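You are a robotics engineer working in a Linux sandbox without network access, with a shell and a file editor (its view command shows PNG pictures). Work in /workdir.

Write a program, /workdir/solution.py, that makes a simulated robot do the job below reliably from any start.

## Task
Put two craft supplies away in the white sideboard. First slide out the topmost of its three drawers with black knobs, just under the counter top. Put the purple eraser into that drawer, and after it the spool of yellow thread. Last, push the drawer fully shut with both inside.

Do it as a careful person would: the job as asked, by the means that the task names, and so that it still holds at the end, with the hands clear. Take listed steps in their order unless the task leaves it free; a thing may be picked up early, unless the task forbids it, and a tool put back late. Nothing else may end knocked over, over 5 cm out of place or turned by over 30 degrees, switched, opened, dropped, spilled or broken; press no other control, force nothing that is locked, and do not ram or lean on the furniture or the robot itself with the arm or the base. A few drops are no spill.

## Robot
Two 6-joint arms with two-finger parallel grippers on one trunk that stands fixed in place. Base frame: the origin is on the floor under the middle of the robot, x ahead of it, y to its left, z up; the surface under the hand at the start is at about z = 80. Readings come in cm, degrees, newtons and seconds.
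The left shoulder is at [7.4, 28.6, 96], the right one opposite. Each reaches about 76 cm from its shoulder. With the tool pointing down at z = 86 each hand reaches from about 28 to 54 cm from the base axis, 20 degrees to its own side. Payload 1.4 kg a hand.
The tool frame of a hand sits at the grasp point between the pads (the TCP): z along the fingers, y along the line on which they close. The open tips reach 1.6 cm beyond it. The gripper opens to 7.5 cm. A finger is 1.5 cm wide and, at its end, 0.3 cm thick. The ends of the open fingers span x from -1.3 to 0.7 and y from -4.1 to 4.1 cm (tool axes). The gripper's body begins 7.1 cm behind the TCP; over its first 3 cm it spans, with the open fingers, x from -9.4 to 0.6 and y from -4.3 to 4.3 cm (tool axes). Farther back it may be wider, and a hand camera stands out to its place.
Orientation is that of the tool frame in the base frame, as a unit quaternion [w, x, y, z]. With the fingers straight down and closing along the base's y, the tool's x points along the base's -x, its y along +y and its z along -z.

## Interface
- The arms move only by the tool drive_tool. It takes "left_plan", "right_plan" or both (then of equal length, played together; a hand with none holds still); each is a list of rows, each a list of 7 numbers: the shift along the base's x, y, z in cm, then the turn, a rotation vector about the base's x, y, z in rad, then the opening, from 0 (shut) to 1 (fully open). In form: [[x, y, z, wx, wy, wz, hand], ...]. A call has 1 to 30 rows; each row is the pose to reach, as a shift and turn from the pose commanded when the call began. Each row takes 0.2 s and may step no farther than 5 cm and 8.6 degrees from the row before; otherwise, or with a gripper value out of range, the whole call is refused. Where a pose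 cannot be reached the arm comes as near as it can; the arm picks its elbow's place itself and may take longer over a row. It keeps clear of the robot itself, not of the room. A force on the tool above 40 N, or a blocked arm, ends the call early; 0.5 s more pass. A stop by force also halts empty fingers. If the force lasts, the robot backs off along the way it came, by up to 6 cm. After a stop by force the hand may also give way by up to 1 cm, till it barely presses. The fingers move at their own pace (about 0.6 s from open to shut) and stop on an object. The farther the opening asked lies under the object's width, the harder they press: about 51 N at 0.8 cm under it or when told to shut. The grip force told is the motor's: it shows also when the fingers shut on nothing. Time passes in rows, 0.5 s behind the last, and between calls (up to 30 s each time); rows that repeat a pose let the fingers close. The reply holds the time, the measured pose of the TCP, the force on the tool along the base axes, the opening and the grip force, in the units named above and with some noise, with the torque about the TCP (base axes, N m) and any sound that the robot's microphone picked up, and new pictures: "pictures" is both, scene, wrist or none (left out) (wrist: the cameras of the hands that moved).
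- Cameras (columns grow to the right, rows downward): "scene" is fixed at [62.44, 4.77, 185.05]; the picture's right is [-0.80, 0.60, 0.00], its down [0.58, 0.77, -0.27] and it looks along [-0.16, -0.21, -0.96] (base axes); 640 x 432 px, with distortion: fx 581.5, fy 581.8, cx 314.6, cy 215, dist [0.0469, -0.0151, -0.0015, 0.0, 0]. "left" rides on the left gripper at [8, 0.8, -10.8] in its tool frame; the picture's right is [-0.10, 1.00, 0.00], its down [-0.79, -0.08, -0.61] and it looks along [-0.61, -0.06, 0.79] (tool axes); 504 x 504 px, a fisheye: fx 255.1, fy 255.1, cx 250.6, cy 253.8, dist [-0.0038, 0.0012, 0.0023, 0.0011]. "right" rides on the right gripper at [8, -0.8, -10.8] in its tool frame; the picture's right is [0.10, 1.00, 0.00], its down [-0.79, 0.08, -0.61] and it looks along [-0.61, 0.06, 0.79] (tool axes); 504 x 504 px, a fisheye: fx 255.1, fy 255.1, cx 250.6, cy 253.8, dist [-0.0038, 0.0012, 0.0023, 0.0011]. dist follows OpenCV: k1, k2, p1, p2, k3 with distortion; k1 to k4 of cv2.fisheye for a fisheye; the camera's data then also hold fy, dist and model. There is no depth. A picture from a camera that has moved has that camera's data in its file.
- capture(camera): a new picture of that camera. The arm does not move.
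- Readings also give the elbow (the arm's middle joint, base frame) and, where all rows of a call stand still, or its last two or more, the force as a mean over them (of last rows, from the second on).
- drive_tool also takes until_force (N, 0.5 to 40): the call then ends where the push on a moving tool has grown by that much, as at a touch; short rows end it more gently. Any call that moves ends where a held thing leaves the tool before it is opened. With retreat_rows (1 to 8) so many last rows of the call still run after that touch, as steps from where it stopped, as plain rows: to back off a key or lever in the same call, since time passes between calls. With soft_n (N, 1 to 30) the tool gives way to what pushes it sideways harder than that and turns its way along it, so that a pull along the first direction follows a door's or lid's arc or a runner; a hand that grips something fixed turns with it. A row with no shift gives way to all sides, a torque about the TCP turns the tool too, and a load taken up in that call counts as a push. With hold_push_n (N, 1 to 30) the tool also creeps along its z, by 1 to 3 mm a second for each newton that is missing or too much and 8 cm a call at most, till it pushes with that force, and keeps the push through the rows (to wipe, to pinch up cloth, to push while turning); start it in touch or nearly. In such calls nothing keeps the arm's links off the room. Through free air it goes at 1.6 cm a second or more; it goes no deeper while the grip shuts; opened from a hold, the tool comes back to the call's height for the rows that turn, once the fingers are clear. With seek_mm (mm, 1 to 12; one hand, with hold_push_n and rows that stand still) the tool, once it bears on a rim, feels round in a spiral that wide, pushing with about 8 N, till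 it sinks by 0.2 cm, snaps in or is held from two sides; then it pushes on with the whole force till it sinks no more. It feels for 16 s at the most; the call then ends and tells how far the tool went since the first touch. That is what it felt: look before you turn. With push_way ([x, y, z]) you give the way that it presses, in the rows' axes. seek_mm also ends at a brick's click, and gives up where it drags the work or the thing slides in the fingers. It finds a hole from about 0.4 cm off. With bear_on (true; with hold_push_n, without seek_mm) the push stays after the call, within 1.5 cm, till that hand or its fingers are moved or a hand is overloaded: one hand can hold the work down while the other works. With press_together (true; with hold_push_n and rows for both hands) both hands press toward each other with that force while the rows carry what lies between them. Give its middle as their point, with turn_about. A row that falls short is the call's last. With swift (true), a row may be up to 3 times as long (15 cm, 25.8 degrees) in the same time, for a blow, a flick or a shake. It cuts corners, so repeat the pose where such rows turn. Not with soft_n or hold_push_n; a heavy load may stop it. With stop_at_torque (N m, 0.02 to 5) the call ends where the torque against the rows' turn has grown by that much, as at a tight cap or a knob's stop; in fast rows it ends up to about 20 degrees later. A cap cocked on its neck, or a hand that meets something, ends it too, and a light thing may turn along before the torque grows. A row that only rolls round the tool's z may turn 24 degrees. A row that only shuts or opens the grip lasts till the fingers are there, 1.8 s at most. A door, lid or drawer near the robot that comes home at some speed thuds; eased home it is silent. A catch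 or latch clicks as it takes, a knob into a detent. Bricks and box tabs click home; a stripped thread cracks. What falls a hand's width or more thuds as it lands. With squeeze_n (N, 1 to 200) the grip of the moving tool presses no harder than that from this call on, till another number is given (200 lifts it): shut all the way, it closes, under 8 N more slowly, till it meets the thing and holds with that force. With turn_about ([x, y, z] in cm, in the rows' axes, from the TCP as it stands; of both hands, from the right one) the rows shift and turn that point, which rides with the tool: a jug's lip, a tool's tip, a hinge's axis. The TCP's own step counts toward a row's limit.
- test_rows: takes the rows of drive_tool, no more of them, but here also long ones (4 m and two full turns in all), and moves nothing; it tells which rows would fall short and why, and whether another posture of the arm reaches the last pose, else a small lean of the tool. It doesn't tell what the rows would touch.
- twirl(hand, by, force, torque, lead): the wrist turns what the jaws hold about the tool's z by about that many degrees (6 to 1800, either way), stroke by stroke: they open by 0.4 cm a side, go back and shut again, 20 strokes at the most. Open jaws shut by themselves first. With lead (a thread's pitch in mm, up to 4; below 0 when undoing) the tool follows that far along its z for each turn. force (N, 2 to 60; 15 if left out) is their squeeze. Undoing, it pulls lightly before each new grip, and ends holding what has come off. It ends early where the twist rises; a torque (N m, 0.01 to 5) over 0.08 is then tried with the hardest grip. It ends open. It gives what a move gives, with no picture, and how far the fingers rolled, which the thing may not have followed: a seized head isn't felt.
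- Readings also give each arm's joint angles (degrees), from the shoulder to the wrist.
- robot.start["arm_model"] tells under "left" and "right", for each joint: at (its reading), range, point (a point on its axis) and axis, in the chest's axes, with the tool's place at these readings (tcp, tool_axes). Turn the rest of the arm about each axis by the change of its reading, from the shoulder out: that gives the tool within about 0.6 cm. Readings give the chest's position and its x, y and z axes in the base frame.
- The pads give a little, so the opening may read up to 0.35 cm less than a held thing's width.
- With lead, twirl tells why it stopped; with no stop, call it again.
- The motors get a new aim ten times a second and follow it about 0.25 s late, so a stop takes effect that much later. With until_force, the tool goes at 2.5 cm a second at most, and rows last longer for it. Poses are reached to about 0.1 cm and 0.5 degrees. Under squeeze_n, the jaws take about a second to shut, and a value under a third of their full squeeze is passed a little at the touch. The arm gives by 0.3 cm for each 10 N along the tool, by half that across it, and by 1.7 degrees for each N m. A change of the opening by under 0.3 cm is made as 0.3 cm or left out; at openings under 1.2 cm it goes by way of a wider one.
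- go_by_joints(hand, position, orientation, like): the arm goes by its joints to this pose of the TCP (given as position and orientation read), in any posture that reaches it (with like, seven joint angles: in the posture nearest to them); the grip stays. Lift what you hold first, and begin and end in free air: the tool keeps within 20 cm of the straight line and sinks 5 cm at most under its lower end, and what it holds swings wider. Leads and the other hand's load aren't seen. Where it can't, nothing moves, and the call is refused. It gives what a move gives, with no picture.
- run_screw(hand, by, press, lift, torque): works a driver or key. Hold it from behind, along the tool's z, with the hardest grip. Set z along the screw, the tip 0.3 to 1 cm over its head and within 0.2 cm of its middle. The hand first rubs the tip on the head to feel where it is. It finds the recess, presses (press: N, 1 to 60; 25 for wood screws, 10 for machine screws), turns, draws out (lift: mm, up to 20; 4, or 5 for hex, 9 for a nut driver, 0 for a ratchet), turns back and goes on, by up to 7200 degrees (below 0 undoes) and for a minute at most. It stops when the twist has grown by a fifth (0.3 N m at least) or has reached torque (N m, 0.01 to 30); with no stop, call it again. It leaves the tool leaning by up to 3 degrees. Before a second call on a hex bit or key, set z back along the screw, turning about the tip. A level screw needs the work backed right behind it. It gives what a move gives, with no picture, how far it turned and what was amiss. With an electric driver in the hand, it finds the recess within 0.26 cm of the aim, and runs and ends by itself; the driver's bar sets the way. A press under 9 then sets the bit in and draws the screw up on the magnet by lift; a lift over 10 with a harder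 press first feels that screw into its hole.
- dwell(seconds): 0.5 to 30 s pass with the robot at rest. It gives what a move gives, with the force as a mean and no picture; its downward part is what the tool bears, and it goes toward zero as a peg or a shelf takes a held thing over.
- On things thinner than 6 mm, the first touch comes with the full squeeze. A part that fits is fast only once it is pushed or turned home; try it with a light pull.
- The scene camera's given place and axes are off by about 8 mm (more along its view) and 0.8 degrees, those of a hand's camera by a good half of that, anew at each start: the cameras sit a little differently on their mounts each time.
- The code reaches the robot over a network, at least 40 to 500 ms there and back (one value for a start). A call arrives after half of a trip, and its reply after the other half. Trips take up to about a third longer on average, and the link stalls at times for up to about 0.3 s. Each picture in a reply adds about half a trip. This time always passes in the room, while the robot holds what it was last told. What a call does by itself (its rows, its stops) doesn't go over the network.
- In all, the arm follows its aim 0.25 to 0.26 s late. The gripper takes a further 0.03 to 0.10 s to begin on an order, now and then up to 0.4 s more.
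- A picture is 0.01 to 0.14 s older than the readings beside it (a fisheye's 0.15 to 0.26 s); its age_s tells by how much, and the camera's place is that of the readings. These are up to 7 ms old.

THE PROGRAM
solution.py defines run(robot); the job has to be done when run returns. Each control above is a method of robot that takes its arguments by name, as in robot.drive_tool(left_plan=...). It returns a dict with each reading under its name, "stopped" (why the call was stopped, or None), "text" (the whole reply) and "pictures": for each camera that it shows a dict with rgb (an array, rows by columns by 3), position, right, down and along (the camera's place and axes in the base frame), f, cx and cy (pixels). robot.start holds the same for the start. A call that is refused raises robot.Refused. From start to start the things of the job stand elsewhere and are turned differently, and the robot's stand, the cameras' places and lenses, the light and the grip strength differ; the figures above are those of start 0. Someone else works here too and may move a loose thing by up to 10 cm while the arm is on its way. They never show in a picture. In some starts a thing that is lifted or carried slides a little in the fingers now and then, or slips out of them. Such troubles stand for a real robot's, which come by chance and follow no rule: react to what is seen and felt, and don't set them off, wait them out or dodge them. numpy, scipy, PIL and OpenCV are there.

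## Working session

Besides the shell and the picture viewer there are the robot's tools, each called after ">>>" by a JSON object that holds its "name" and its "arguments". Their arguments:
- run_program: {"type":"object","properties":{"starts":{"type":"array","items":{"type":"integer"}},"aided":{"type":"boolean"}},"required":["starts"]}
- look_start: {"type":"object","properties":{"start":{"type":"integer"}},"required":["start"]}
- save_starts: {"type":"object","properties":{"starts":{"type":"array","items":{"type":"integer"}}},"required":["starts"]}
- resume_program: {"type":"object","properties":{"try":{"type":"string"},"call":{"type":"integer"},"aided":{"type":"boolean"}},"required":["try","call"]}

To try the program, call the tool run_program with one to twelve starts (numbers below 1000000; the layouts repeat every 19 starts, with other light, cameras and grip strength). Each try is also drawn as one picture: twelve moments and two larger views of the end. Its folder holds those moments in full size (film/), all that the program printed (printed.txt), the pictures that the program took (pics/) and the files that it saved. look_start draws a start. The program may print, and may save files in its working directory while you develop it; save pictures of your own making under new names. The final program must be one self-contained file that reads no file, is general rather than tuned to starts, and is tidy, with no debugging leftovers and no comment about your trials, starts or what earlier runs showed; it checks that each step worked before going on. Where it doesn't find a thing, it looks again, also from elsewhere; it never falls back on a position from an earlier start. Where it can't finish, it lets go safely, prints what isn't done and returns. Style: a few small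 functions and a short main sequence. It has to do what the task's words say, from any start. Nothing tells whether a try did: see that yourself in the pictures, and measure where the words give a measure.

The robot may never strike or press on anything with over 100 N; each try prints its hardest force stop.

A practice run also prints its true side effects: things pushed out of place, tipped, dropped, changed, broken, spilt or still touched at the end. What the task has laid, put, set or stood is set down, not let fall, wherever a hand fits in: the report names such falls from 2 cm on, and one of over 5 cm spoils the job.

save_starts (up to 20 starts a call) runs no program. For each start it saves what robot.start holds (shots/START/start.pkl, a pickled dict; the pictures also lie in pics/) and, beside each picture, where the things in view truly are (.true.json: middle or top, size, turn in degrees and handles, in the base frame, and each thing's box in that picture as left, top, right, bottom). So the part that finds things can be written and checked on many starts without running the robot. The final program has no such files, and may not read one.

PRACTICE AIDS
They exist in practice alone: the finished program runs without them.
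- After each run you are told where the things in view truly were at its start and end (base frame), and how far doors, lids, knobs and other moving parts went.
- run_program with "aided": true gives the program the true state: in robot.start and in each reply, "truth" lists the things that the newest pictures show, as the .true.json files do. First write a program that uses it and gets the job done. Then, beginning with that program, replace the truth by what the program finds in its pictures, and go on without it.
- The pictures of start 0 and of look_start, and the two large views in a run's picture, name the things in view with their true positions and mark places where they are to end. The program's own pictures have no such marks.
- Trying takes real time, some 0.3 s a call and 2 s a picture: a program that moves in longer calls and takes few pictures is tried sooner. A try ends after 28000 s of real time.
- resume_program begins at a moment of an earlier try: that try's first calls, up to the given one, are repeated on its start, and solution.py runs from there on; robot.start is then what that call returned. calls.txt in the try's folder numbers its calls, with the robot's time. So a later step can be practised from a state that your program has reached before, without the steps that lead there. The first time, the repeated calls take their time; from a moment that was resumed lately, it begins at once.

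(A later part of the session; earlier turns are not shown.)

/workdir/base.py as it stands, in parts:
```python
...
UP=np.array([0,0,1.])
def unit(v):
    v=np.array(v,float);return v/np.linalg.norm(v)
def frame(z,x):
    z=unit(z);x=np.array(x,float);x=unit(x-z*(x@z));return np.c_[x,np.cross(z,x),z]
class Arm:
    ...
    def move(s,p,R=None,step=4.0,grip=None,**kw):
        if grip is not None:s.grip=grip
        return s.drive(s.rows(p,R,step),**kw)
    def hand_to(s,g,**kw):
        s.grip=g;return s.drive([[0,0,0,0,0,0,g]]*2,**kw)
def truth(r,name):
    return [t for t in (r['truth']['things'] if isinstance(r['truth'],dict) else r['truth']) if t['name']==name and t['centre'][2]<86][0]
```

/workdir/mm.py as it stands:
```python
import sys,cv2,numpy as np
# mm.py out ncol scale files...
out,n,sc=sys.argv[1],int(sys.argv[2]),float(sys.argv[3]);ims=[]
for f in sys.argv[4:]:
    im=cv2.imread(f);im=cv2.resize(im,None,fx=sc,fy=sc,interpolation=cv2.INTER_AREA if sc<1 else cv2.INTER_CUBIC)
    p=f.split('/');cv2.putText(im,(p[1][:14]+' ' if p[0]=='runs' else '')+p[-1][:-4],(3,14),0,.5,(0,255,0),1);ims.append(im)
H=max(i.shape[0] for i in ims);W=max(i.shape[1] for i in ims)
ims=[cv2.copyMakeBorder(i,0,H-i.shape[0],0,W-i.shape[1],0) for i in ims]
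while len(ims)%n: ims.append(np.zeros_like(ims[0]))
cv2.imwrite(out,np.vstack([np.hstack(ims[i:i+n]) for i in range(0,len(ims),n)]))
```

>>> {"name": "run_program", "arguments": {"starts": [17], "aided": true}}

```text
start 17: the program ran to its end; ended at 29 s after 15 calls; force stops 0; side effects: none; picture: runs/003_start17/film.png
truly, at the start (base frame, cm): top sideboard drawer middle [70.4, -20.9, 62.7], slid to 0.0 (shut 0.0, open 40.8); eraser middle [51.5, -24.6, 80.6], turned 5.0 degrees; thread spool middle [65.7, -20.6, 82.2], turned 23.0 degrees; teaspoon middle [46.7, -35.4, 80.7], turned -45.0 degrees; red patch middle [58.3, -23.0, 80.0], its own corners [[62.2, -8.4, 80.0], [43.3, -24.8, 80.0], [54.5, -37.6, 80.0], [73.3, -21.2, 80.0]], 100% lying open; heart pattern middle [28.6, -54.1, 80.0], its own corners [[31.1, -36.1, 80.0], [10.8, -57.8, 80.0], [26.2, -72.1, 80.0], [46.4, -50.4, 80.0]], 100% lying open; bead bowl middle [63.6, -45.3, 82.6], turned -135.0 degrees; lint roller middle [53.4, -51.3, 82.6], turned -45.0 degrees
truly, at the end (base frame, cm): top sideboard drawer middle [53.5, -4.0, 62.7], slid to 23.97 (shut 0.0, open 40.8); eraser middle [51.5, -24.6, 80.6], turned 5.0 degrees; top sideboard drawer inside top [58.1, -8.6, 57.6], turned -135.0 degrees; thread spool middle [65.7, -20.6, 82.2], turned 23.0 degrees; red patch middle [58.3, -23.0, 80.0], its own corners [[62.2, -8.4, 80.0], [43.3, -24.8, 80.0], [54.5, -37.6, 80.0], [73.3, -21.2, 80.0]], 100% lying open; press dial middle [70.8, -1.5, 85.0], turned to 0.0 degrees (shut 0.0, open 270.0); press power key middle [75.9, 2.6, 83.2], slid to -0.0 (shut 0.0, open 0.2); teaspoon middle [46.7, -35.4, 80.7], turned -45.0 degrees
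truly, parts that move: top sideboard drawer slides from 0 (shut) to 408 (open) mm: 0 at the start, 0 to 239.7 on the way, 239.7 at the end; press dial turns from 0 (shut) to 270 (open) degrees: 0 at the start, 0 to 0 on the way, 0 at the end; press power key slides from 0 (shut) to 2 (open) mm: -0 at the start, -0 to -0 on the way, -0 at the end; middle sideboard drawer slides from 0 (shut) to 408 (open) mm: 0 at the start, 0 to 0 on the way, 0 at the end
left t 2.6 [47.68, 1.76, 74.04] F [-3.5, 0.6, 3.5] T [0.04, 0.09, 0.13] op 7.5 0.2 q [30.7, 49.5, 0.0, 120.7, -49.1, 77.7, -6.9] 
left t 4.0 [53.15, -3.17, 69.56] F [-5.5, 4.2, 4.5] T [-0.06, -0.09, -0.01] op 7.5 0.1 q [32.5, 65.9, 0.0, 97.1, -43.4, 79.1, -6.9] 
left t 5.3 [55.38, -5.75, 67.01] F [-5.6, 4.6, 5.5] T [-0.05, -0.1, -0.03] op 7.5 0.0 q [33.7, 74.5, 0.0, 82.7, -37.2, 80.3, -6.0] 
left t 6.4 [56.35, -6.9, 66.02] F [-5.3, 4.9, 4.1] T [-0.02, -0.13, -0.05] op 7.5 0.0 q [34.1, 78.4, 0.0, 75.4, -33.2, 80.5, -5.3] 
left t 8.1 [55.87, -7.34, 65.9] F [-5.2, 3.5, 3.8] T [0.03, -0.37, 0.16] op 3.46 53.8 q [34.4, 78.4, 0.0, 75.3, -32.6, 79.7, -4.9] 
left t 10.5 [54.58, -5.85, 65.98] F [9.1, -7.9, -2.7] T [-0.12, 0.23, 0.04] op 3.44 54.2 q [34.0, 76.2, 0.0, 84.3, -41.9, 79.9, -4.2] 
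left t 14.2 [39.09, 10.27, 65.6] F [1.0, -6.8, -0.3] T [0.15, 0.07, 0.43] op 3.44 54.2 q [24.9, 65.7, 0.0, 139.6, -82.0, 73.3, -10.8] 
left t 16.6 [39.44, 11.51, 65.47] F [0.7, -0.4, 0.6] T [-0.06, 0.06, 0.03] op 7.43 0.2 q [23.1, 65.7, 0.0, 140.1, -82.0, 73.4, -12.4] 
left t 17.8 [36.43, 14.31, 66.72] F [-1.2, -1.1, -3.0] T [0.02, 0.11, 0.04] op 7.43 0.0 q [19.9, 63.7, 0.0, 149.3, -87.3, 71.0, -14.3] 
left t 19.8 [37.36, 14.09, 89.54] F [-0.7, 1.2, -4.4] T [-0.11, -0.05, 0.02] op 7.43 0.1 q [22.6, -0.8, 0.0, 130.8, 13.5, 76.3, -17.9] 
left t 21.9 [44.75, 5.07, 92.64] F [-8.6, 6.3, -2.6] T [-0.06, -0.01, -0.03] op 7.43 0.1 q [33.7, 57.5, 0.0, 30.7, 87.4, 89.5, -11.9] 
left t 24.3 [27.97, 25.01, 99.71] F [3.3, -2.0, 1.5] T [0.05, -0.03, 0.03] op 7.43 0.1 q [10.7, -0.2, 0.0, 101.1, 79.8, 89.9, 10.6] 
right t 25.3 [36.03, -25.04, 98.31] F [-3.0, -0.3, -0.2] T [-0.01, 0.05, 0.02] op 7.5 0.1 q [8.0, 16.0, 0.0, 85.4, 77.9, 89.7, 8.1] 
right t 27.5 [42.96, -4.83, 89.9] F [-2.8, -2.9, -0.5] T [0.05, -0.05, -0.06] op 7.5 0.0 q [35.1, 56.0, 0.0, 40.5, 83.2, 89.9, -9.3] 
right t 28.9 [45.65, -2.22, 84.61] F [-4.2, -4.3, 0.3] T [0.2, -0.25, 0.0] op 7.5 0.1 q [35.9, 73.3, 0.0, 18.7, 86.2, 90.1, -9.2]
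```

```bash
cd /workdir; P=runs/003_start17/pics; ls $P | grep png | tr '\n' ' '; python3 mm.py tmp/a.png 3 1 $P/005_left.png $P/007_left.png $P/011_left.png $P/012_scene.png $P/014_right.png $P/015_scene.png
```

```text
000_left.png 000_right.png 000_scene.png 005_left.png 006_left.png 009_left.png 009_scene.png 012_left.png 012_scene.png 013_left.png 013_scene.png 014_scene.png 016_right.png 016_scene.png 017_right.png 017_scene.png [ WARN:0@0.016] global loadsave.cpp:275 findDecoder imread_('runs/003_start17/pics/007_left.png'): can't open/read file: check file path/integrity
Traceback (most recent call last):
  File "/workdir/mm.py", line 5, in <module>
    im=cv2.imread(f);im=cv2.resize(im,None,fx=sc,fy=sc,interpolation=cv2.INTER_AREA if sc<1 else cv2.INTER_CUBIC)
                        ~~~~~~~~~~^^^^^^^^^^^^^^^^^^^^^^^^^^^^^^^^^^^^^^^^^^^^^^^^^^^^^^^^^^^^^^^^^^^^^^^^^^^^^^^
cv2.error: OpenCV(4.12.0) /io/opencv/modules/imgproc/src/resize.cpp:4208: error: (-215:Assertion failed) !ssize.empty() in function 'resize'
```

View /workdir/tmp/a.png

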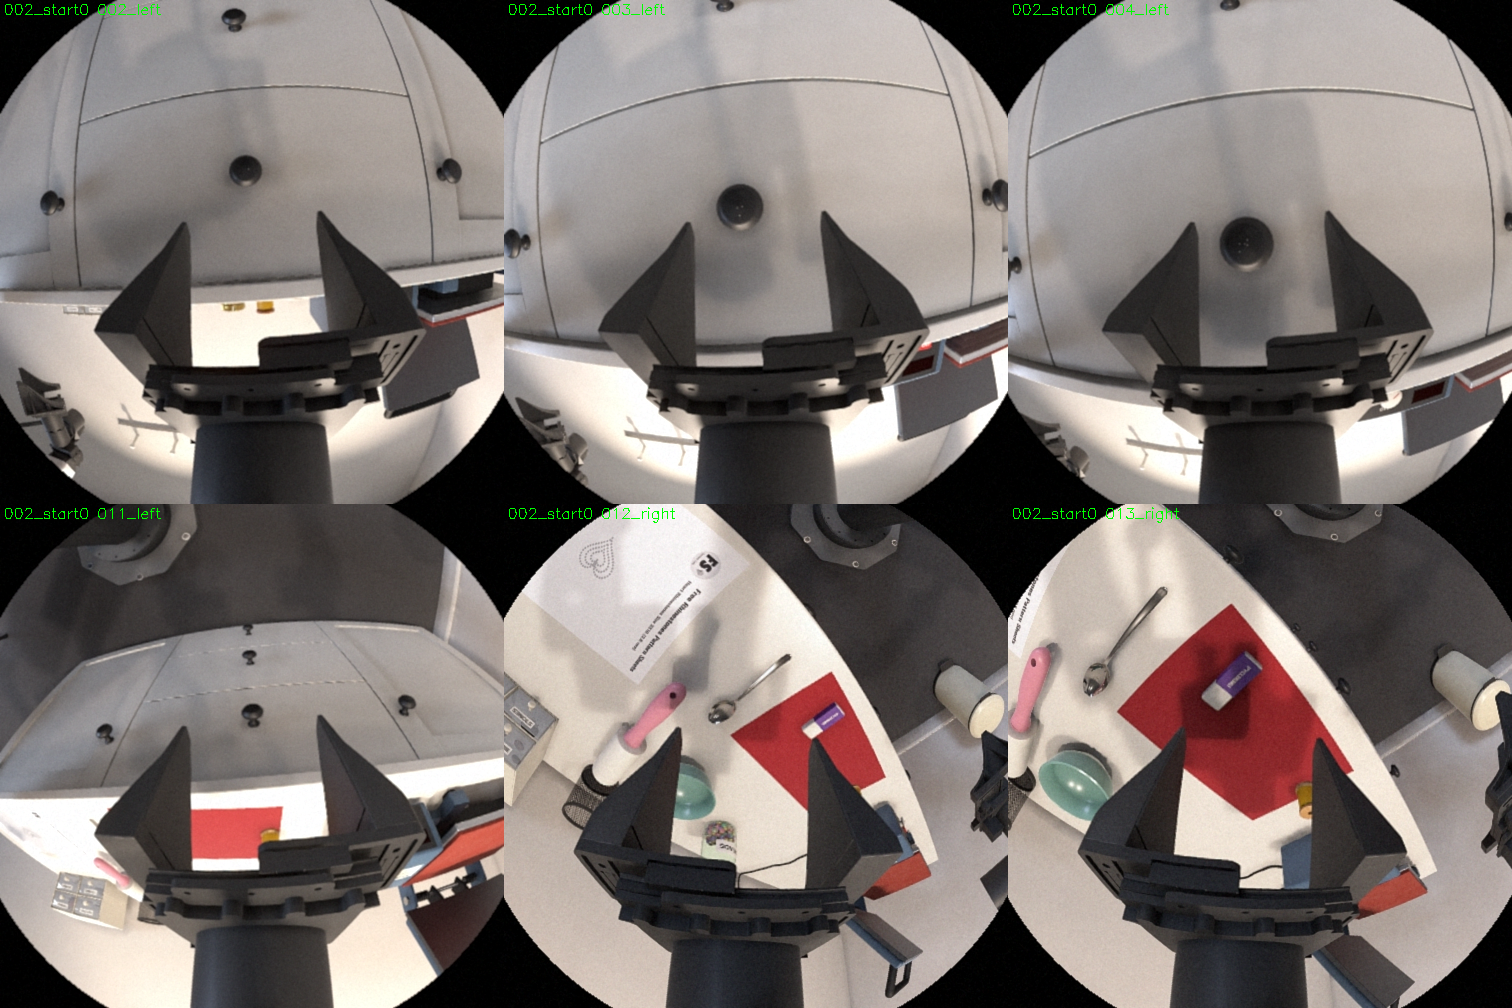

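```bash
cd /workdir; P=runs/003_start17/pics; python3 mm.py tmp/a.png 3 1 $P/005_left.png $P/006_left.png $P/013_left.png $P/014_scene.png $P/016_right.png $P/017_scene.png
```

```text
(no output)
```

View /workdir/tmp/a.png

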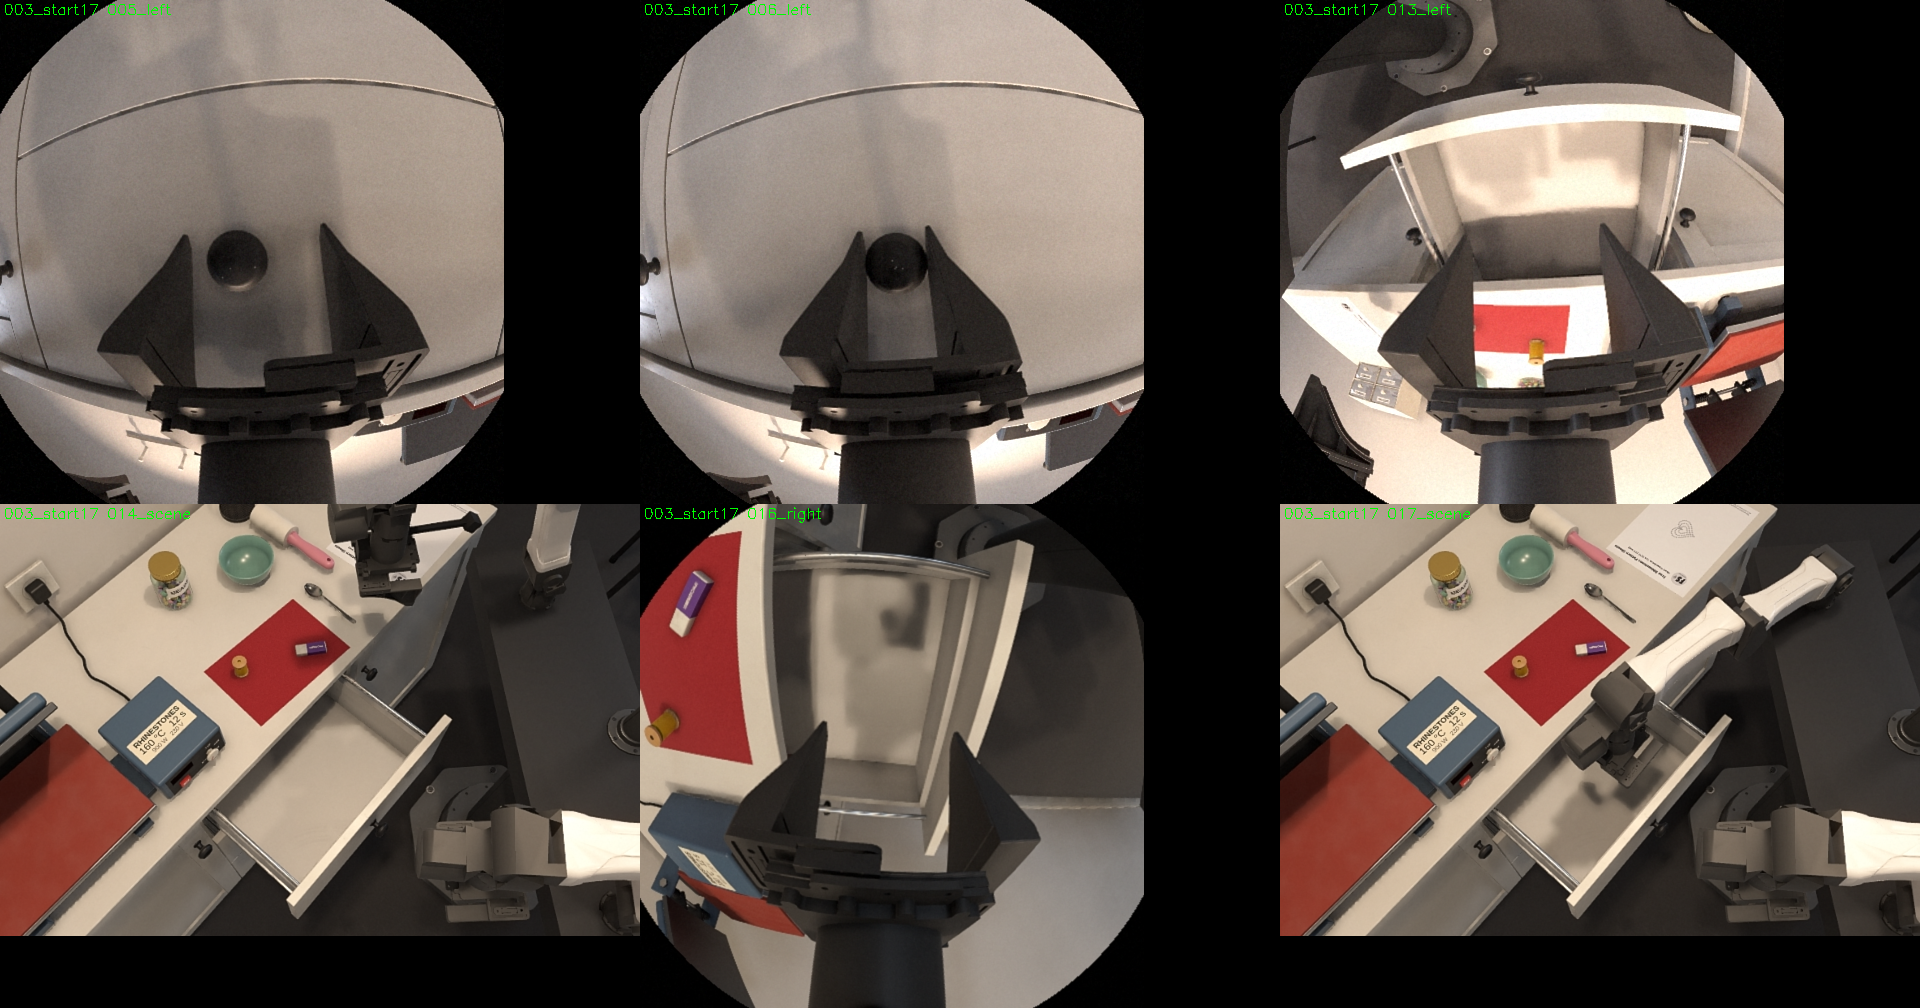

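```bash
cd /workdir; cat > cam.py <<'E'
import numpy as np,cv2,json
np.set_printoptions(precision=2,suppress=True,linewidth=200)
def load(f):
    p=json.load(open(f+'.json'));p={k:(np.array(v) if isinstance(v,list) else v) for k,v in p.items()};p['rgb']=cv2.imread(f+'.png')[...,::-1].copy();return p
def Kof(p): return np.array([[p['f'],0,p['cx']],[0,p['fy'],p['cy']],[0,0,1.]])
def rays(p,uv):
    uv=np.array(uv,float).reshape(-1,1,2)
    f=cv2.fisheye.undistortPoints if p['model']=='fisheye' else cv2.undistortPoints
    x=f(uv,Kof(p),np.array(p['dist'],float)).reshape(-1,2)
    d=x[:,:1]*p['right']+x[:,1:]*p['down']+p['along']
    return d/np.linalg.norm(d,axis=1,keepdims=True)
def proj(p,X):
    c=(np.array(X,float).reshape(-1,3)-p['position'])@np.c_[p['right'],p['down'],p['along']]
    if p['model']=='fisheye':
        r=np.hypot(c[:,0],c[:,1])+1e-9;t=np.arctan2(r,c[:,2]);k=p['dist'];td=t*(1+k[0]*t**2+k[1]*t**4+k[2]*t**6+k[3]*t**8)
        return c[:,:2]*(td/r)[:,None]*[p['f'],p['fy']]+[p['cx'],p['cy']]
    return cv2.projectPoints(c,np.zeros(3),np.zeros(3),Kof(p),np.array(p['dist'],float))[0].reshape(-1,2)
def tri(obs):
    A=np.zeros((3,3));b=np.zeros(3)
    for p,uv in obs:
        d=rays(p,uv)[0];M=np.eye(3)-np.outer(d,d);A+=M;b+=M@p['position']
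    X=np.linalg.solve(A,b);return X,[float(np.round(np.linalg.norm(proj(p,X)[0]-uv),1)) for p,uv in obs]
def onz(p,uv,z):
    d=rays(p,uv);return p['position']+d*((z-p['position'][2])/d[:,2:])
E
cat > meas.py <<'E'
from cam import *
K=np.array([56.4,-6.9,0]);n=np.array([-1,1,0])/2**.5;s=np.array([-1,-1,0])/2**.5
def sb(X): X=np.array(X).reshape(-1,3)-K;return np.c_[X@n,X@s,X[:,2]]
P='runs/002_start0/pics/'
a,b,c,d,e=[load(P+f) for f in('002_left','003_left','004_left','011_left','000_left')]
for nm,o in dict(top=[(a,(245,170.5)),(b,(236,207)),(c,(238.5,243.5)),(d,(252,210)),(e,(201,268))],doorR=[(a,(49,203)),(d,(106,228)),(e,(100,210))],doorL=[(a,(451,170)),(d,(408,198)),(e,(283,309))],mid=[(a,(235,17)),(d,(249,152)),(e,(209,217))],low=[(d,(248,124)),(e,(214,188))]).items():
    X,r=tri(o);print(nm,sb(X),r)
P='runs/003_start17/pics/'
l,sc,r=[load(P+f) for f in('013_left','014_scene','016_right')]
for nm,o in dict(frontR_out=[(l,(62,157)),(sc,(451,216)),(r,(394,41))],frontL_out=[(l,(459,117)),(sc,(295,413)),(r,(296,350))],frontR_in=[(l,(66,169)),(sc,(446,212)),(r,(380,37))],railR=[(l,(115,153)),(sc,(426,233)),(r,(350,70))],railL=[(l,(408,125)),(sc,(296,385)),(r,(286,311))],boxL=[(l,(389,124)),(r,(284,302))]).items():
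    X,rr=tri(o);print(nm,sb(X),rr)
print('edge',sb(onz(sc,[(330,176),(200,310),(100,410)],80)),sb(onz(r,[(134,30),(133,150),(139,230)],80)))
print('blue box top',sb(onz(sc,[(159,173),(98,219),(168,292),(216,233)],89)))
print('blue base',sb(onz(sc,[(224,248)],80)))
print('floor',sb(onz(l,[(178,205),(358,190),(166,130),(366,125)],57.6)),sb(onz(r,[(300,120),(277,255),(160,255)],57.6)))
E
python3 meas.py; python3 - <<'E'
import cv2,numpy as np
P='/workdir/runs/003_start17/pics/'
a=cv2.imread(P+'016_right.png');b=cv2.imread(P+'013_left.png');c=cv2.imread('/workdir/runs/002_start0/pics/013_right.png')
f=lambda i,k:cv2.resize(i,None,fx=k,fy=k,interpolation=cv2.INTER_CUBIC)
cv2.imwrite('/workdir/tmp/a.png',np.hstack([f(a[50:250,0:100],3),f(b[50:150,200:300],6),f(c[120:320,150:350],3)]))
E
```

```text
top [[-3.04  1.1  67.1 ]] [2.2, 1.7, 5.6, 5.2, 5.0]
doorR [[-2.96 28.85 66.87]] [6.9, 5.9, 0.3]
doorL [[ -1.72 -25.09  67.26]] [5.5, 8.8, 6.2]
mid [[-7.25  1.2  38.13]] [4.4, 2.9, 4.2]
low [[-12.43   1.31   2.44]] [2.1, 1.8]
frontR_out [[20.71 22.43 79.06]] [12.7, 7.9, 10.2]
frontL_out [[ 21.64 -23.67  78.32]] [8.5, 1.6, 4.8]
frontR_in [[19.32 22.37 79.19]] [11.6, 7.4, 10.3]
railR [[18.51 18.44 74.48]] [15.5, 7.0, 13.8]
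railL [[ 18.67 -19.61  73.  ]] [10.1, 4.2, 8.6]
boxL [[ 18.55 -18.37  71.26]] [7.2, 5.2]
edge [[ -3.54  14.19  80.  ]
 [ -2.93 -21.99  80.  ]
 [ -2.89 -44.71  80.  ]] [[ 0.73 21.   80.  ]
 [ 0.4  10.43 80.  ]
 [-0.13  1.96 80.  ]]
blue box top [[-24.06  -9.96  89.  ]
 [-25.08 -23.21  89.  ]
 [ -6.11 -24.05  89.  ]
 [ -7.84 -11.33  89.  ]]
blue base [[ -8.28 -10.75  80.  ]]
floor [[  0.32  16.35  57.6 ]
 [ -0.04 -21.67  57.6 ]
 [ 16.49  14.59  57.6 ]
 [ 14.13 -22.04  57.6 ]] [[ 18.8   11.    57.6 ]
 [ 18.84 -17.52  57.6 ]
 [ -7.27 -19.82  57.6 ]]
```

View /workdir/tmp/a.png

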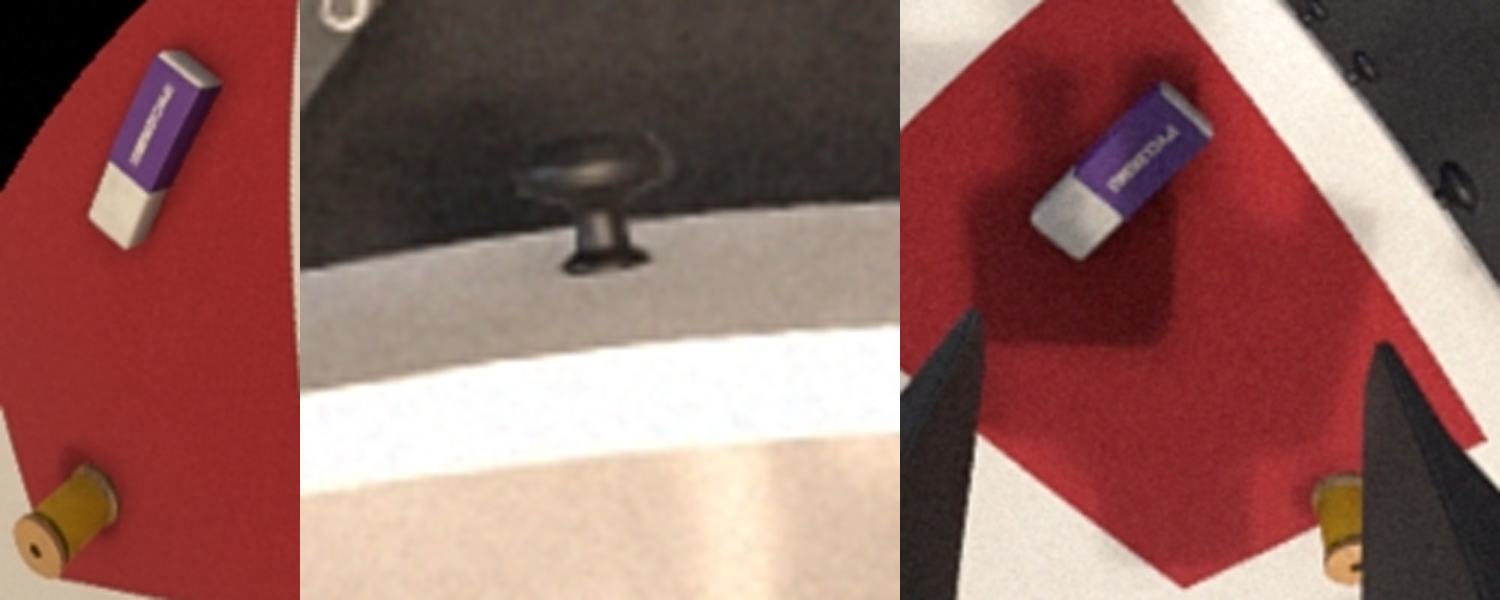

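```bash
cd /workdir; cat > e1.py <<'E'
class Arm2(Arm):
    def __init__(s,*a):
        super().__init__(*a);s.cmd=Arm.pose(s)
    def pose(s): return s.cmd
    def err(s):
        p,R=Arm.pose(s);return p-s.cmd[0],np.degrees(Rot.from_matrix(R@s.cmd[1].T).as_rotvec())
    def go(s,p,R=None,step=4,look=False,**kw):
        R=s.cmd[1] if R is None else R
        s.move(p,R,step=step,**kw);s.cmd=(np.array(p,float),R)
        e=s.err()
        if s.r['stopped']: s.cmd=Arm.pose(s)
        if look:
            s.r=s.robot.dwell(seconds=.5);print('   err',*e,'then',*s.err());r=s.robot.capture(camera=s.hand)
def run(robot):
    d=truth(robot.start,'top sideboard drawer')
    K=np.array(d['handles'][0]);n=unit(d['axis']);s=np.cross(UP,n)
    A=Arm2(robot,'left')
    def tilt(a,h): return frame(unit(h)*np.sin(np.radians(a))-UP*np.cos(np.radians(a)),-UP-unit(h))
    A.go([36,18,94],tilt(25,[1,-.6,0]),look=True)
    A.go([32,-2,94],tilt(25,[1,-.3,0]),look=True)
    R=tilt(60,-n);z=R[:,2]
    A.go(K+n*14+UP*10,R,look=True,pictures='wrist')
    A.go(K+n*8+s*5+UP*1,R,look=True)
    A.go(K-z*6,R,look=True)
    A.go(K+s*.9-z*2,R,look=True)
    A.go(K+s*.9,R,step=1,look=True)
    A.hand_to(0)
    A.go(K+s*.9+n*25,R,step=1.5,look=True)
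    A.hand_to(1)
    A.go(K+s*.9+n*28+UP*3,R,look=True)
    A.go(K+s*.9+n*28+UP*24,tilt(25,-n),look=True)
    A.go(K+s*.9+n*18+UP*26,tilt(10,-n),look=True)
    A.go([28,25,100],frame(-UP,[-1,0,0]))
    B=Arm2(robot,'right')
    B.go([36,-25,98],look=True)
    C=K+n*9+s*4
    B.go(C+UP*24,tilt(15,-s),look=True)
    B.go(C+UP*10,tilt(15,-s),look=True)
    B.grip=.3
    B.go(C+UP*0,tilt(15,-s),look=True)
    for f,st in ((3,.3),(5,.5),(8,.5)):
        B.go(C-UP*1.5,step=.5)
        B.go(C-UP*7.5,step=st,until_force=f)
        print(B.r['text'].split('\n')[-1][:60])
        B.r=robot.dwell(seconds=.5);print('  after',B.r['right_position'],B.r['right_ft_force'])
        B.go(C,step=2)
E
cat base.py e1.py > solution.py
```

```text
(no output)
```

>>> {"name": "run_program", "arguments": {"starts": [17], "aided": true}}

```text
start 17: the program ran to its end; ended at 72 s after 60 calls; force stops 0; side effects: none; picture: runs/004_start17/film.png
truly, at the start (base frame, cm): top sideboard drawer middle [70.4, -20.9, 62.7], slid to 0.0 (shut 0.0, open 40.8); eraser middle [51.5, -24.6, 80.6], turned 5.0 degrees; thread spool middle [65.7, -20.6, 82.2], turned 23.0 degrees; teaspoon middle [46.7, -35.4, 80.7], turned -45.0 degrees; red patch middle [58.3, -23.0, 80.0], its own corners [[62.2, -8.4, 80.0], [43.3, -24.8, 80.0], [54.5, -37.6, 80.0], [73.3, -21.2, 80.0]], 100% lying open; heart pattern middle [28.6, -54.1, 80.0], its own corners [[31.1, -36.1, 80.0], [10.8, -57.8, 80.0], [26.2, -72.1, 80.0], [46.4, -50.4, 80.0]], 100% lying open; bead bowl middle [63.6, -45.3, 82.6], turned -135.0 degrees; lint roller middle [53.4, -51.3, 82.6], turned -45.0 degrees
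truly, at the end (base frame, cm): top sideboard drawer middle [53.5, -4.0, 62.7], slid to 23.92 (shut 0.0, open 40.8); eraser middle [51.5, -24.6, 80.6], turned 5.0 degrees; top sideboard drawer inside top [58.1, -8.6, 57.6], turned -135.0 degrees; thread spool middle [65.7, -20.6, 82.2], turned 23.0 degrees; red patch middle [58.3, -23.0, 80.0], its own corners [[62.2, -8.4, 80.0], [43.3, -24.8, 80.0], [54.5, -37.6, 80.0], [73.3, -21.2, 80.0]], 100% lying open; press dial middle [70.8, -1.5, 85.0], turned to 0.0 degrees (shut 0.0, open 270.0); press power key middle [75.9, 2.6, 83.2], slid to -0.0 (shut 0.0, open 0.2); teaspoon middle [46.7, -35.4, 80.7], turned -45.0 degrees; middle sideboard drawer middle [70.4, -20.9, 39.1], slid to 0.0 (shut 0.0, open 40.8)
truly, parts that move: top sideboard drawer slides from 0 (shut) to 408 (open) mm: 0 at the start, 0 to 239.2 on the way, 239.2 at the end; press dial turns from 0 (shut) to 270 (open) degrees: 0 at the start, 0 to 0 on the way, 0 at the end; press power key slides from 0 (shut) to 2 (open) mm: -0 at the start, -0 to -0 on the way, -0 at the end; middle sideboard drawer slides from 0 (shut) to 408 (open) mm: 0 at the start, 0 to 0 on the way, 0 at the end
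-10.4, -7.4, -3.0] T [0.0, -0.06, -0.04] op 7.5 0.0 q [32.7, 48.4, 0.0, 52.7, 63.9, 87.0, -11.3] 
   err [ 0.01 -0.14  0.33] [ 0.11 -0.34 -0.69] then [ 0.01 -0.13  0.34] [ 0.11 -0.34 -0.69]
right t 50.5 [47.54, -3.41, 76.67] F [-7.1, -3.4, 1.2] T [-0.04, 0.01, -0.07] op 7.5 0.1 q [32.6, 56.1, 0.0, 70.3, 38.4, 87.0, -11.4] 
   err [ 0.33 -0.05  0.67] [ 0.27 -0.42 -0.64] then [0.31 0.06 0.66] [ 0.3  -0.53 -0.54]
right t 53.4 [47.26, -3.25, 66.42] F [-0.5, -0.5, 1.4] T [-0.05, 0.04, 0.01] op 2.28 0.0 q [33.0, 68.7, 0.0, 71.1, 24.9, 87.0, -11.4] 
   err [0.05 0.11 0.42] [ 0.27 -0.55 -0.28] then [0.05 0.1  0.42] [ 0.27 -0.55 -0.28]
right t 56.4 [47.12, -3.36, 64.9] F [-3.9, -4.0, 3.1] T [-0.02, -0.01, -0.04] op 2.28 0.1 q [33.0, 71.3, 0.0, 69.5, 24.7, 87.1, -11.5] 
right t 57.6 [47.14, -3.33, 64.61] F [-0.6, -0.3, -0.4] T [-0.02, -0.02, 0.0] op 2.28 0.0 q [33.0, 71.8, 0.0, 69.2, 24.5, 87.1, -11.5] stopped in row 2 (right hand): the force on the tool changed by as much as was asked; the commanded pose now lies on the row's line, as far along as the tool got
stopped in row 2 (right hand): the force on the tool changed
  after [47.14, -3.33, 64.61] [-0.3, -0.1, -1.2]
right t 59.7 [47.02, -3.58, 65.25] F [4.6, 3.1, -5.1] T [0.02, -0.03, -0.03] op 2.28 0.0 q [32.8, 70.9, 0.0, 69.5, 25.8, 87.1, -11.5] 
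right t 61.0 [47.34, -3.44, 65.08] F [-5.1, -2.7, 2.9] T [-0.02, 0.09, -0.06] op 2.28 0.1 q [32.8, 71.3, 0.0, 69.1, 25.1, 87.1, -11.5] 
right t 62.2 [47.09, -3.47, 64.49] F [3.3, 2.1, -2.6] T [0.0, -0.01, -0.05] op 2.28 0.1 q [32.9, 72.1, 0.0, 68.8, 24.9, 87.1, -11.5] stopped in row 2 (right hand): the force on the tool changed by as much as was asked; the commanded pose now lies on the row's line, as far along as the tool got
stopped in row 2 (right hand): the force on the tool changed
  after [47.12, -3.52, 64.46] [2.4, 2.2, -2.3]
right t 64.4 [47.25, -3.43, 65.77] F [7.8, 6.5, -5.5] T [-0.07, 0.01, -0.07] op 2.28 0.1 q [32.8, 70.5, 0.0, 68.9, 26.6, 87.0, -11.6] 
right t 65.7 [47.5, -3.17, 65.59] F [-1.9, -1.5, 2.0] T [-0.05, 0.07, 0.01] op 2.28 0.0 q [32.9, 70.8, 0.0, 68.6, 25.7, 87.0, -11.6] 
right t 68.8 [47.35, -3.26, 59.41] F [-4.6, -3.6, 3.4] T [-0.03, 0.0, -0.06] op 2.28 0.0 q [32.9, 81.2, 0.0, 62.8, 21.5, 87.0, -11.6] 
chest axes: [[1.0, 0.0, 0.0], [0.0, 1.0, 0.0], [0.0, 0.0, 1.
  after [47.35, -3.26, 59.41] [-3.6, -2.4, 3.9]
right t 71.6 [47.25, -3.39, 65.93] F [5.2, 3.8, -3.1] T [0.04, -0.02, -0.04] op 2.28 0.0 q [32.8, 70.0, 0.0, 69.6, 26.0, 87.0, -11.7]
```

```bash
cd /workdir; head -27 runs/004_start17/printed.txt | cut -c1-110; P=runs/004_start17/pics; ls $P | grep png | tr '\n' ' '; python3 mm.py tmp/a.png 4 1 $(ls $P/*left.png | sed -n '2,3p;5,7p;9p;11p;13p') $(ls $P/*right.png | sed -n '2,5p')
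```

```text
left t 1.8 [35.91, 17.96, 93.89] F [2.8, -2.8, 1.8] T [0.04, 0.03, 0.12] op 7.5 0.2 q [21.0, -1.0, 0.0, 115.8,
   err [-0.09 -0.04 -0.11] [0.21 0.27 0.34] then [-0.09 -0.03 -0.11] [0.24 0.38 0.33]
left t 5.3 [31.95, -1.77, 94.17] F [-4.0, 7.1, -2.1] T [-0.07, -0.02, -0.11] op 7.5 0.1 q [53.3, 19.5, 0.0, 90
   err [-0.05  0.23  0.17] [-0.09 -0.2  -0.03] then [-0.04  0.23  0.17] [-0.11 -0.19  0.08]
left t 9.2 [46.44, 2.73, 76.23] F [-2.7, 1.1, -0.9] T [-0.06, -0.04, 0.08] op 7.5 0.1 q [30.4, 43.5, 0.0, 126.
   err [-0.06 -0.27  0.23] [-0.09 -0.08  0.17] then [-0.05 -0.27  0.22] [-0.09 -0.08  0.17]
left t 12.2 [47.08, -4.93, 67.45] F [-3.2, 3.1, 5.5] T [0.04, 0.03, -0.07] op 7.5 0.1 q [39.0, 66.0, 0.0, 106.
   err [-0.13 -0.15  0.45] [ 0.09 -0.11 -0.17] then [-0.15 -0.17  0.46] [ 0.09 -0.11 -0.17]
left t 15.0 [52.68, -3.42, 69.36] F [-2.3, 0.9, 1.3] T [-0.03, -0.09, 0.04] op 7.5 0.0 q [33.1, 65.8, 0.0, 97.
   err [-0.05 -0.19  0.36] [-0.22 -0.41  0.19] then [-0.02 -0.16  0.37] [-0.33 -0.54  0.27]
left t 17.6 [54.74, -6.37, 67.69] F [-1.5, 1.4, 2.7] T [0.03, -0.03, -0.05] op 7.5 0.2 q [34.7, 73.2, 0.0, 84.
   err [ 0.2  -0.06  0.69] [-0.35 -0.76 -0.11] then [ 0.19 -0.09  0.72] [-0.39 -0.85 -0.09]
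left t 20.3 [55.98, -7.56, 66.74] F [-6.3, 4.8, 4.7] T [-0.06, -0.08, -0.02] op 7.5 0.0 q [35.0, 77.4, 0.0, 76
   err [ 0.22 -0.02  0.74] [-0.3  -0.78 -0.2 ] then [ 0.23 -0.03  0.68] [-0.3  -0.78 -0.2 ]
left t 23.4 [55.84, -7.7, 66.64] F [-4.3, 4.4, 4.2] T [-0.17, 0.09, -0.25] op 3.49 53.9 q [35.0, 77.6, 0.0, 76
left t 27.5 [38.94, 10.04, 66.26] F [3.0, -3.3, -0.1] T [0.06, 0.15, 0.09] op 3.44 53.9 q [25.7, 66.7, 0.0, 14
   err [ 0.85 -0.1   0.26] [-0.03 -1.14  1.3 ] then [ 0.84 -0.1   0.25] [-0.07 -1.12  1.15]
left t 31.3 [39.18, 9.89, 66.34] F [0.1, -0.1, 0.2] T [-0.01, 0.0, 0.01] op 7.43 0.0 q [25.8, 66.7, 0.0, 140.7
left t 32.6 [36.45, 11.73, 67.88] F [-3.1, -0.1, -6.8] T [-0.03, -0.04, 0.08] op 7.43 0.1 q [23.8, 61.9, 0.0, 
   err [ 0.49 -0.53 -1.12] [0.52 1.22 0.06] then [ 0.52 -0.54 -1.1 ] [ 0.6   1.12 -0.16]
left t 36.1 [36.75, 11.6, 88.87] F [0.7, 0.7, -2.7] T [-0.07, -0.08, -0.02] op 7.43 0.0 q [29.4, 10.5, 0.0, 11
   err [ 0.79 -0.66 -1.13] [0.16 1.07 0.01] then [ 0.79 -0.67 -1.13] [0.16 1.07 0.01]
left t 39.0 [43.87, 4.72, 91.7] F [-8.8, 6.4, -3.1] T [-0.07, 0.0, -0.04] op 7.43 0.1 q [34.0, 44.4, 0.0, 56.5
   err [ 0.83 -0.47 -0.3 ] [-0.25  0.16 -0.12] then [ 0.85 -0.48 -0.31] [-0.25  0.16 -0.12]
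left t 42.7 [29.08, 24.27, 99.32] F [4.9, -2.4, 2.0] T [-0.06, -0.02, -0.02] op 7.43 0.1 q [11.6, 2.2, 0.0, 99
right t 43.7 [35.87, -25.02, 98.47] F [-1.4, 0.1, 0.2] T [0.0, 0.05, 0.04] op 7.5 0.1 q [8.1, 15.8, 0.0, 85.4,
   err [-0.13 -0.02  0.47] [ 0.   -0.34 -0.  ] then [-0.13 -0.04  0.48] [ 0.   -0.34 -0.  ]
000_left.png 000_right.png 000_scene.png 003_left.png 007_left.png 008_left.png 011_left.png 014_left.png 018_left.png 021_left.png 025_left.png 030_left.png 035_left.png 038_left.png 042_left.png 047_right.png 050_right.png 054_right.png 057_right.png 
```

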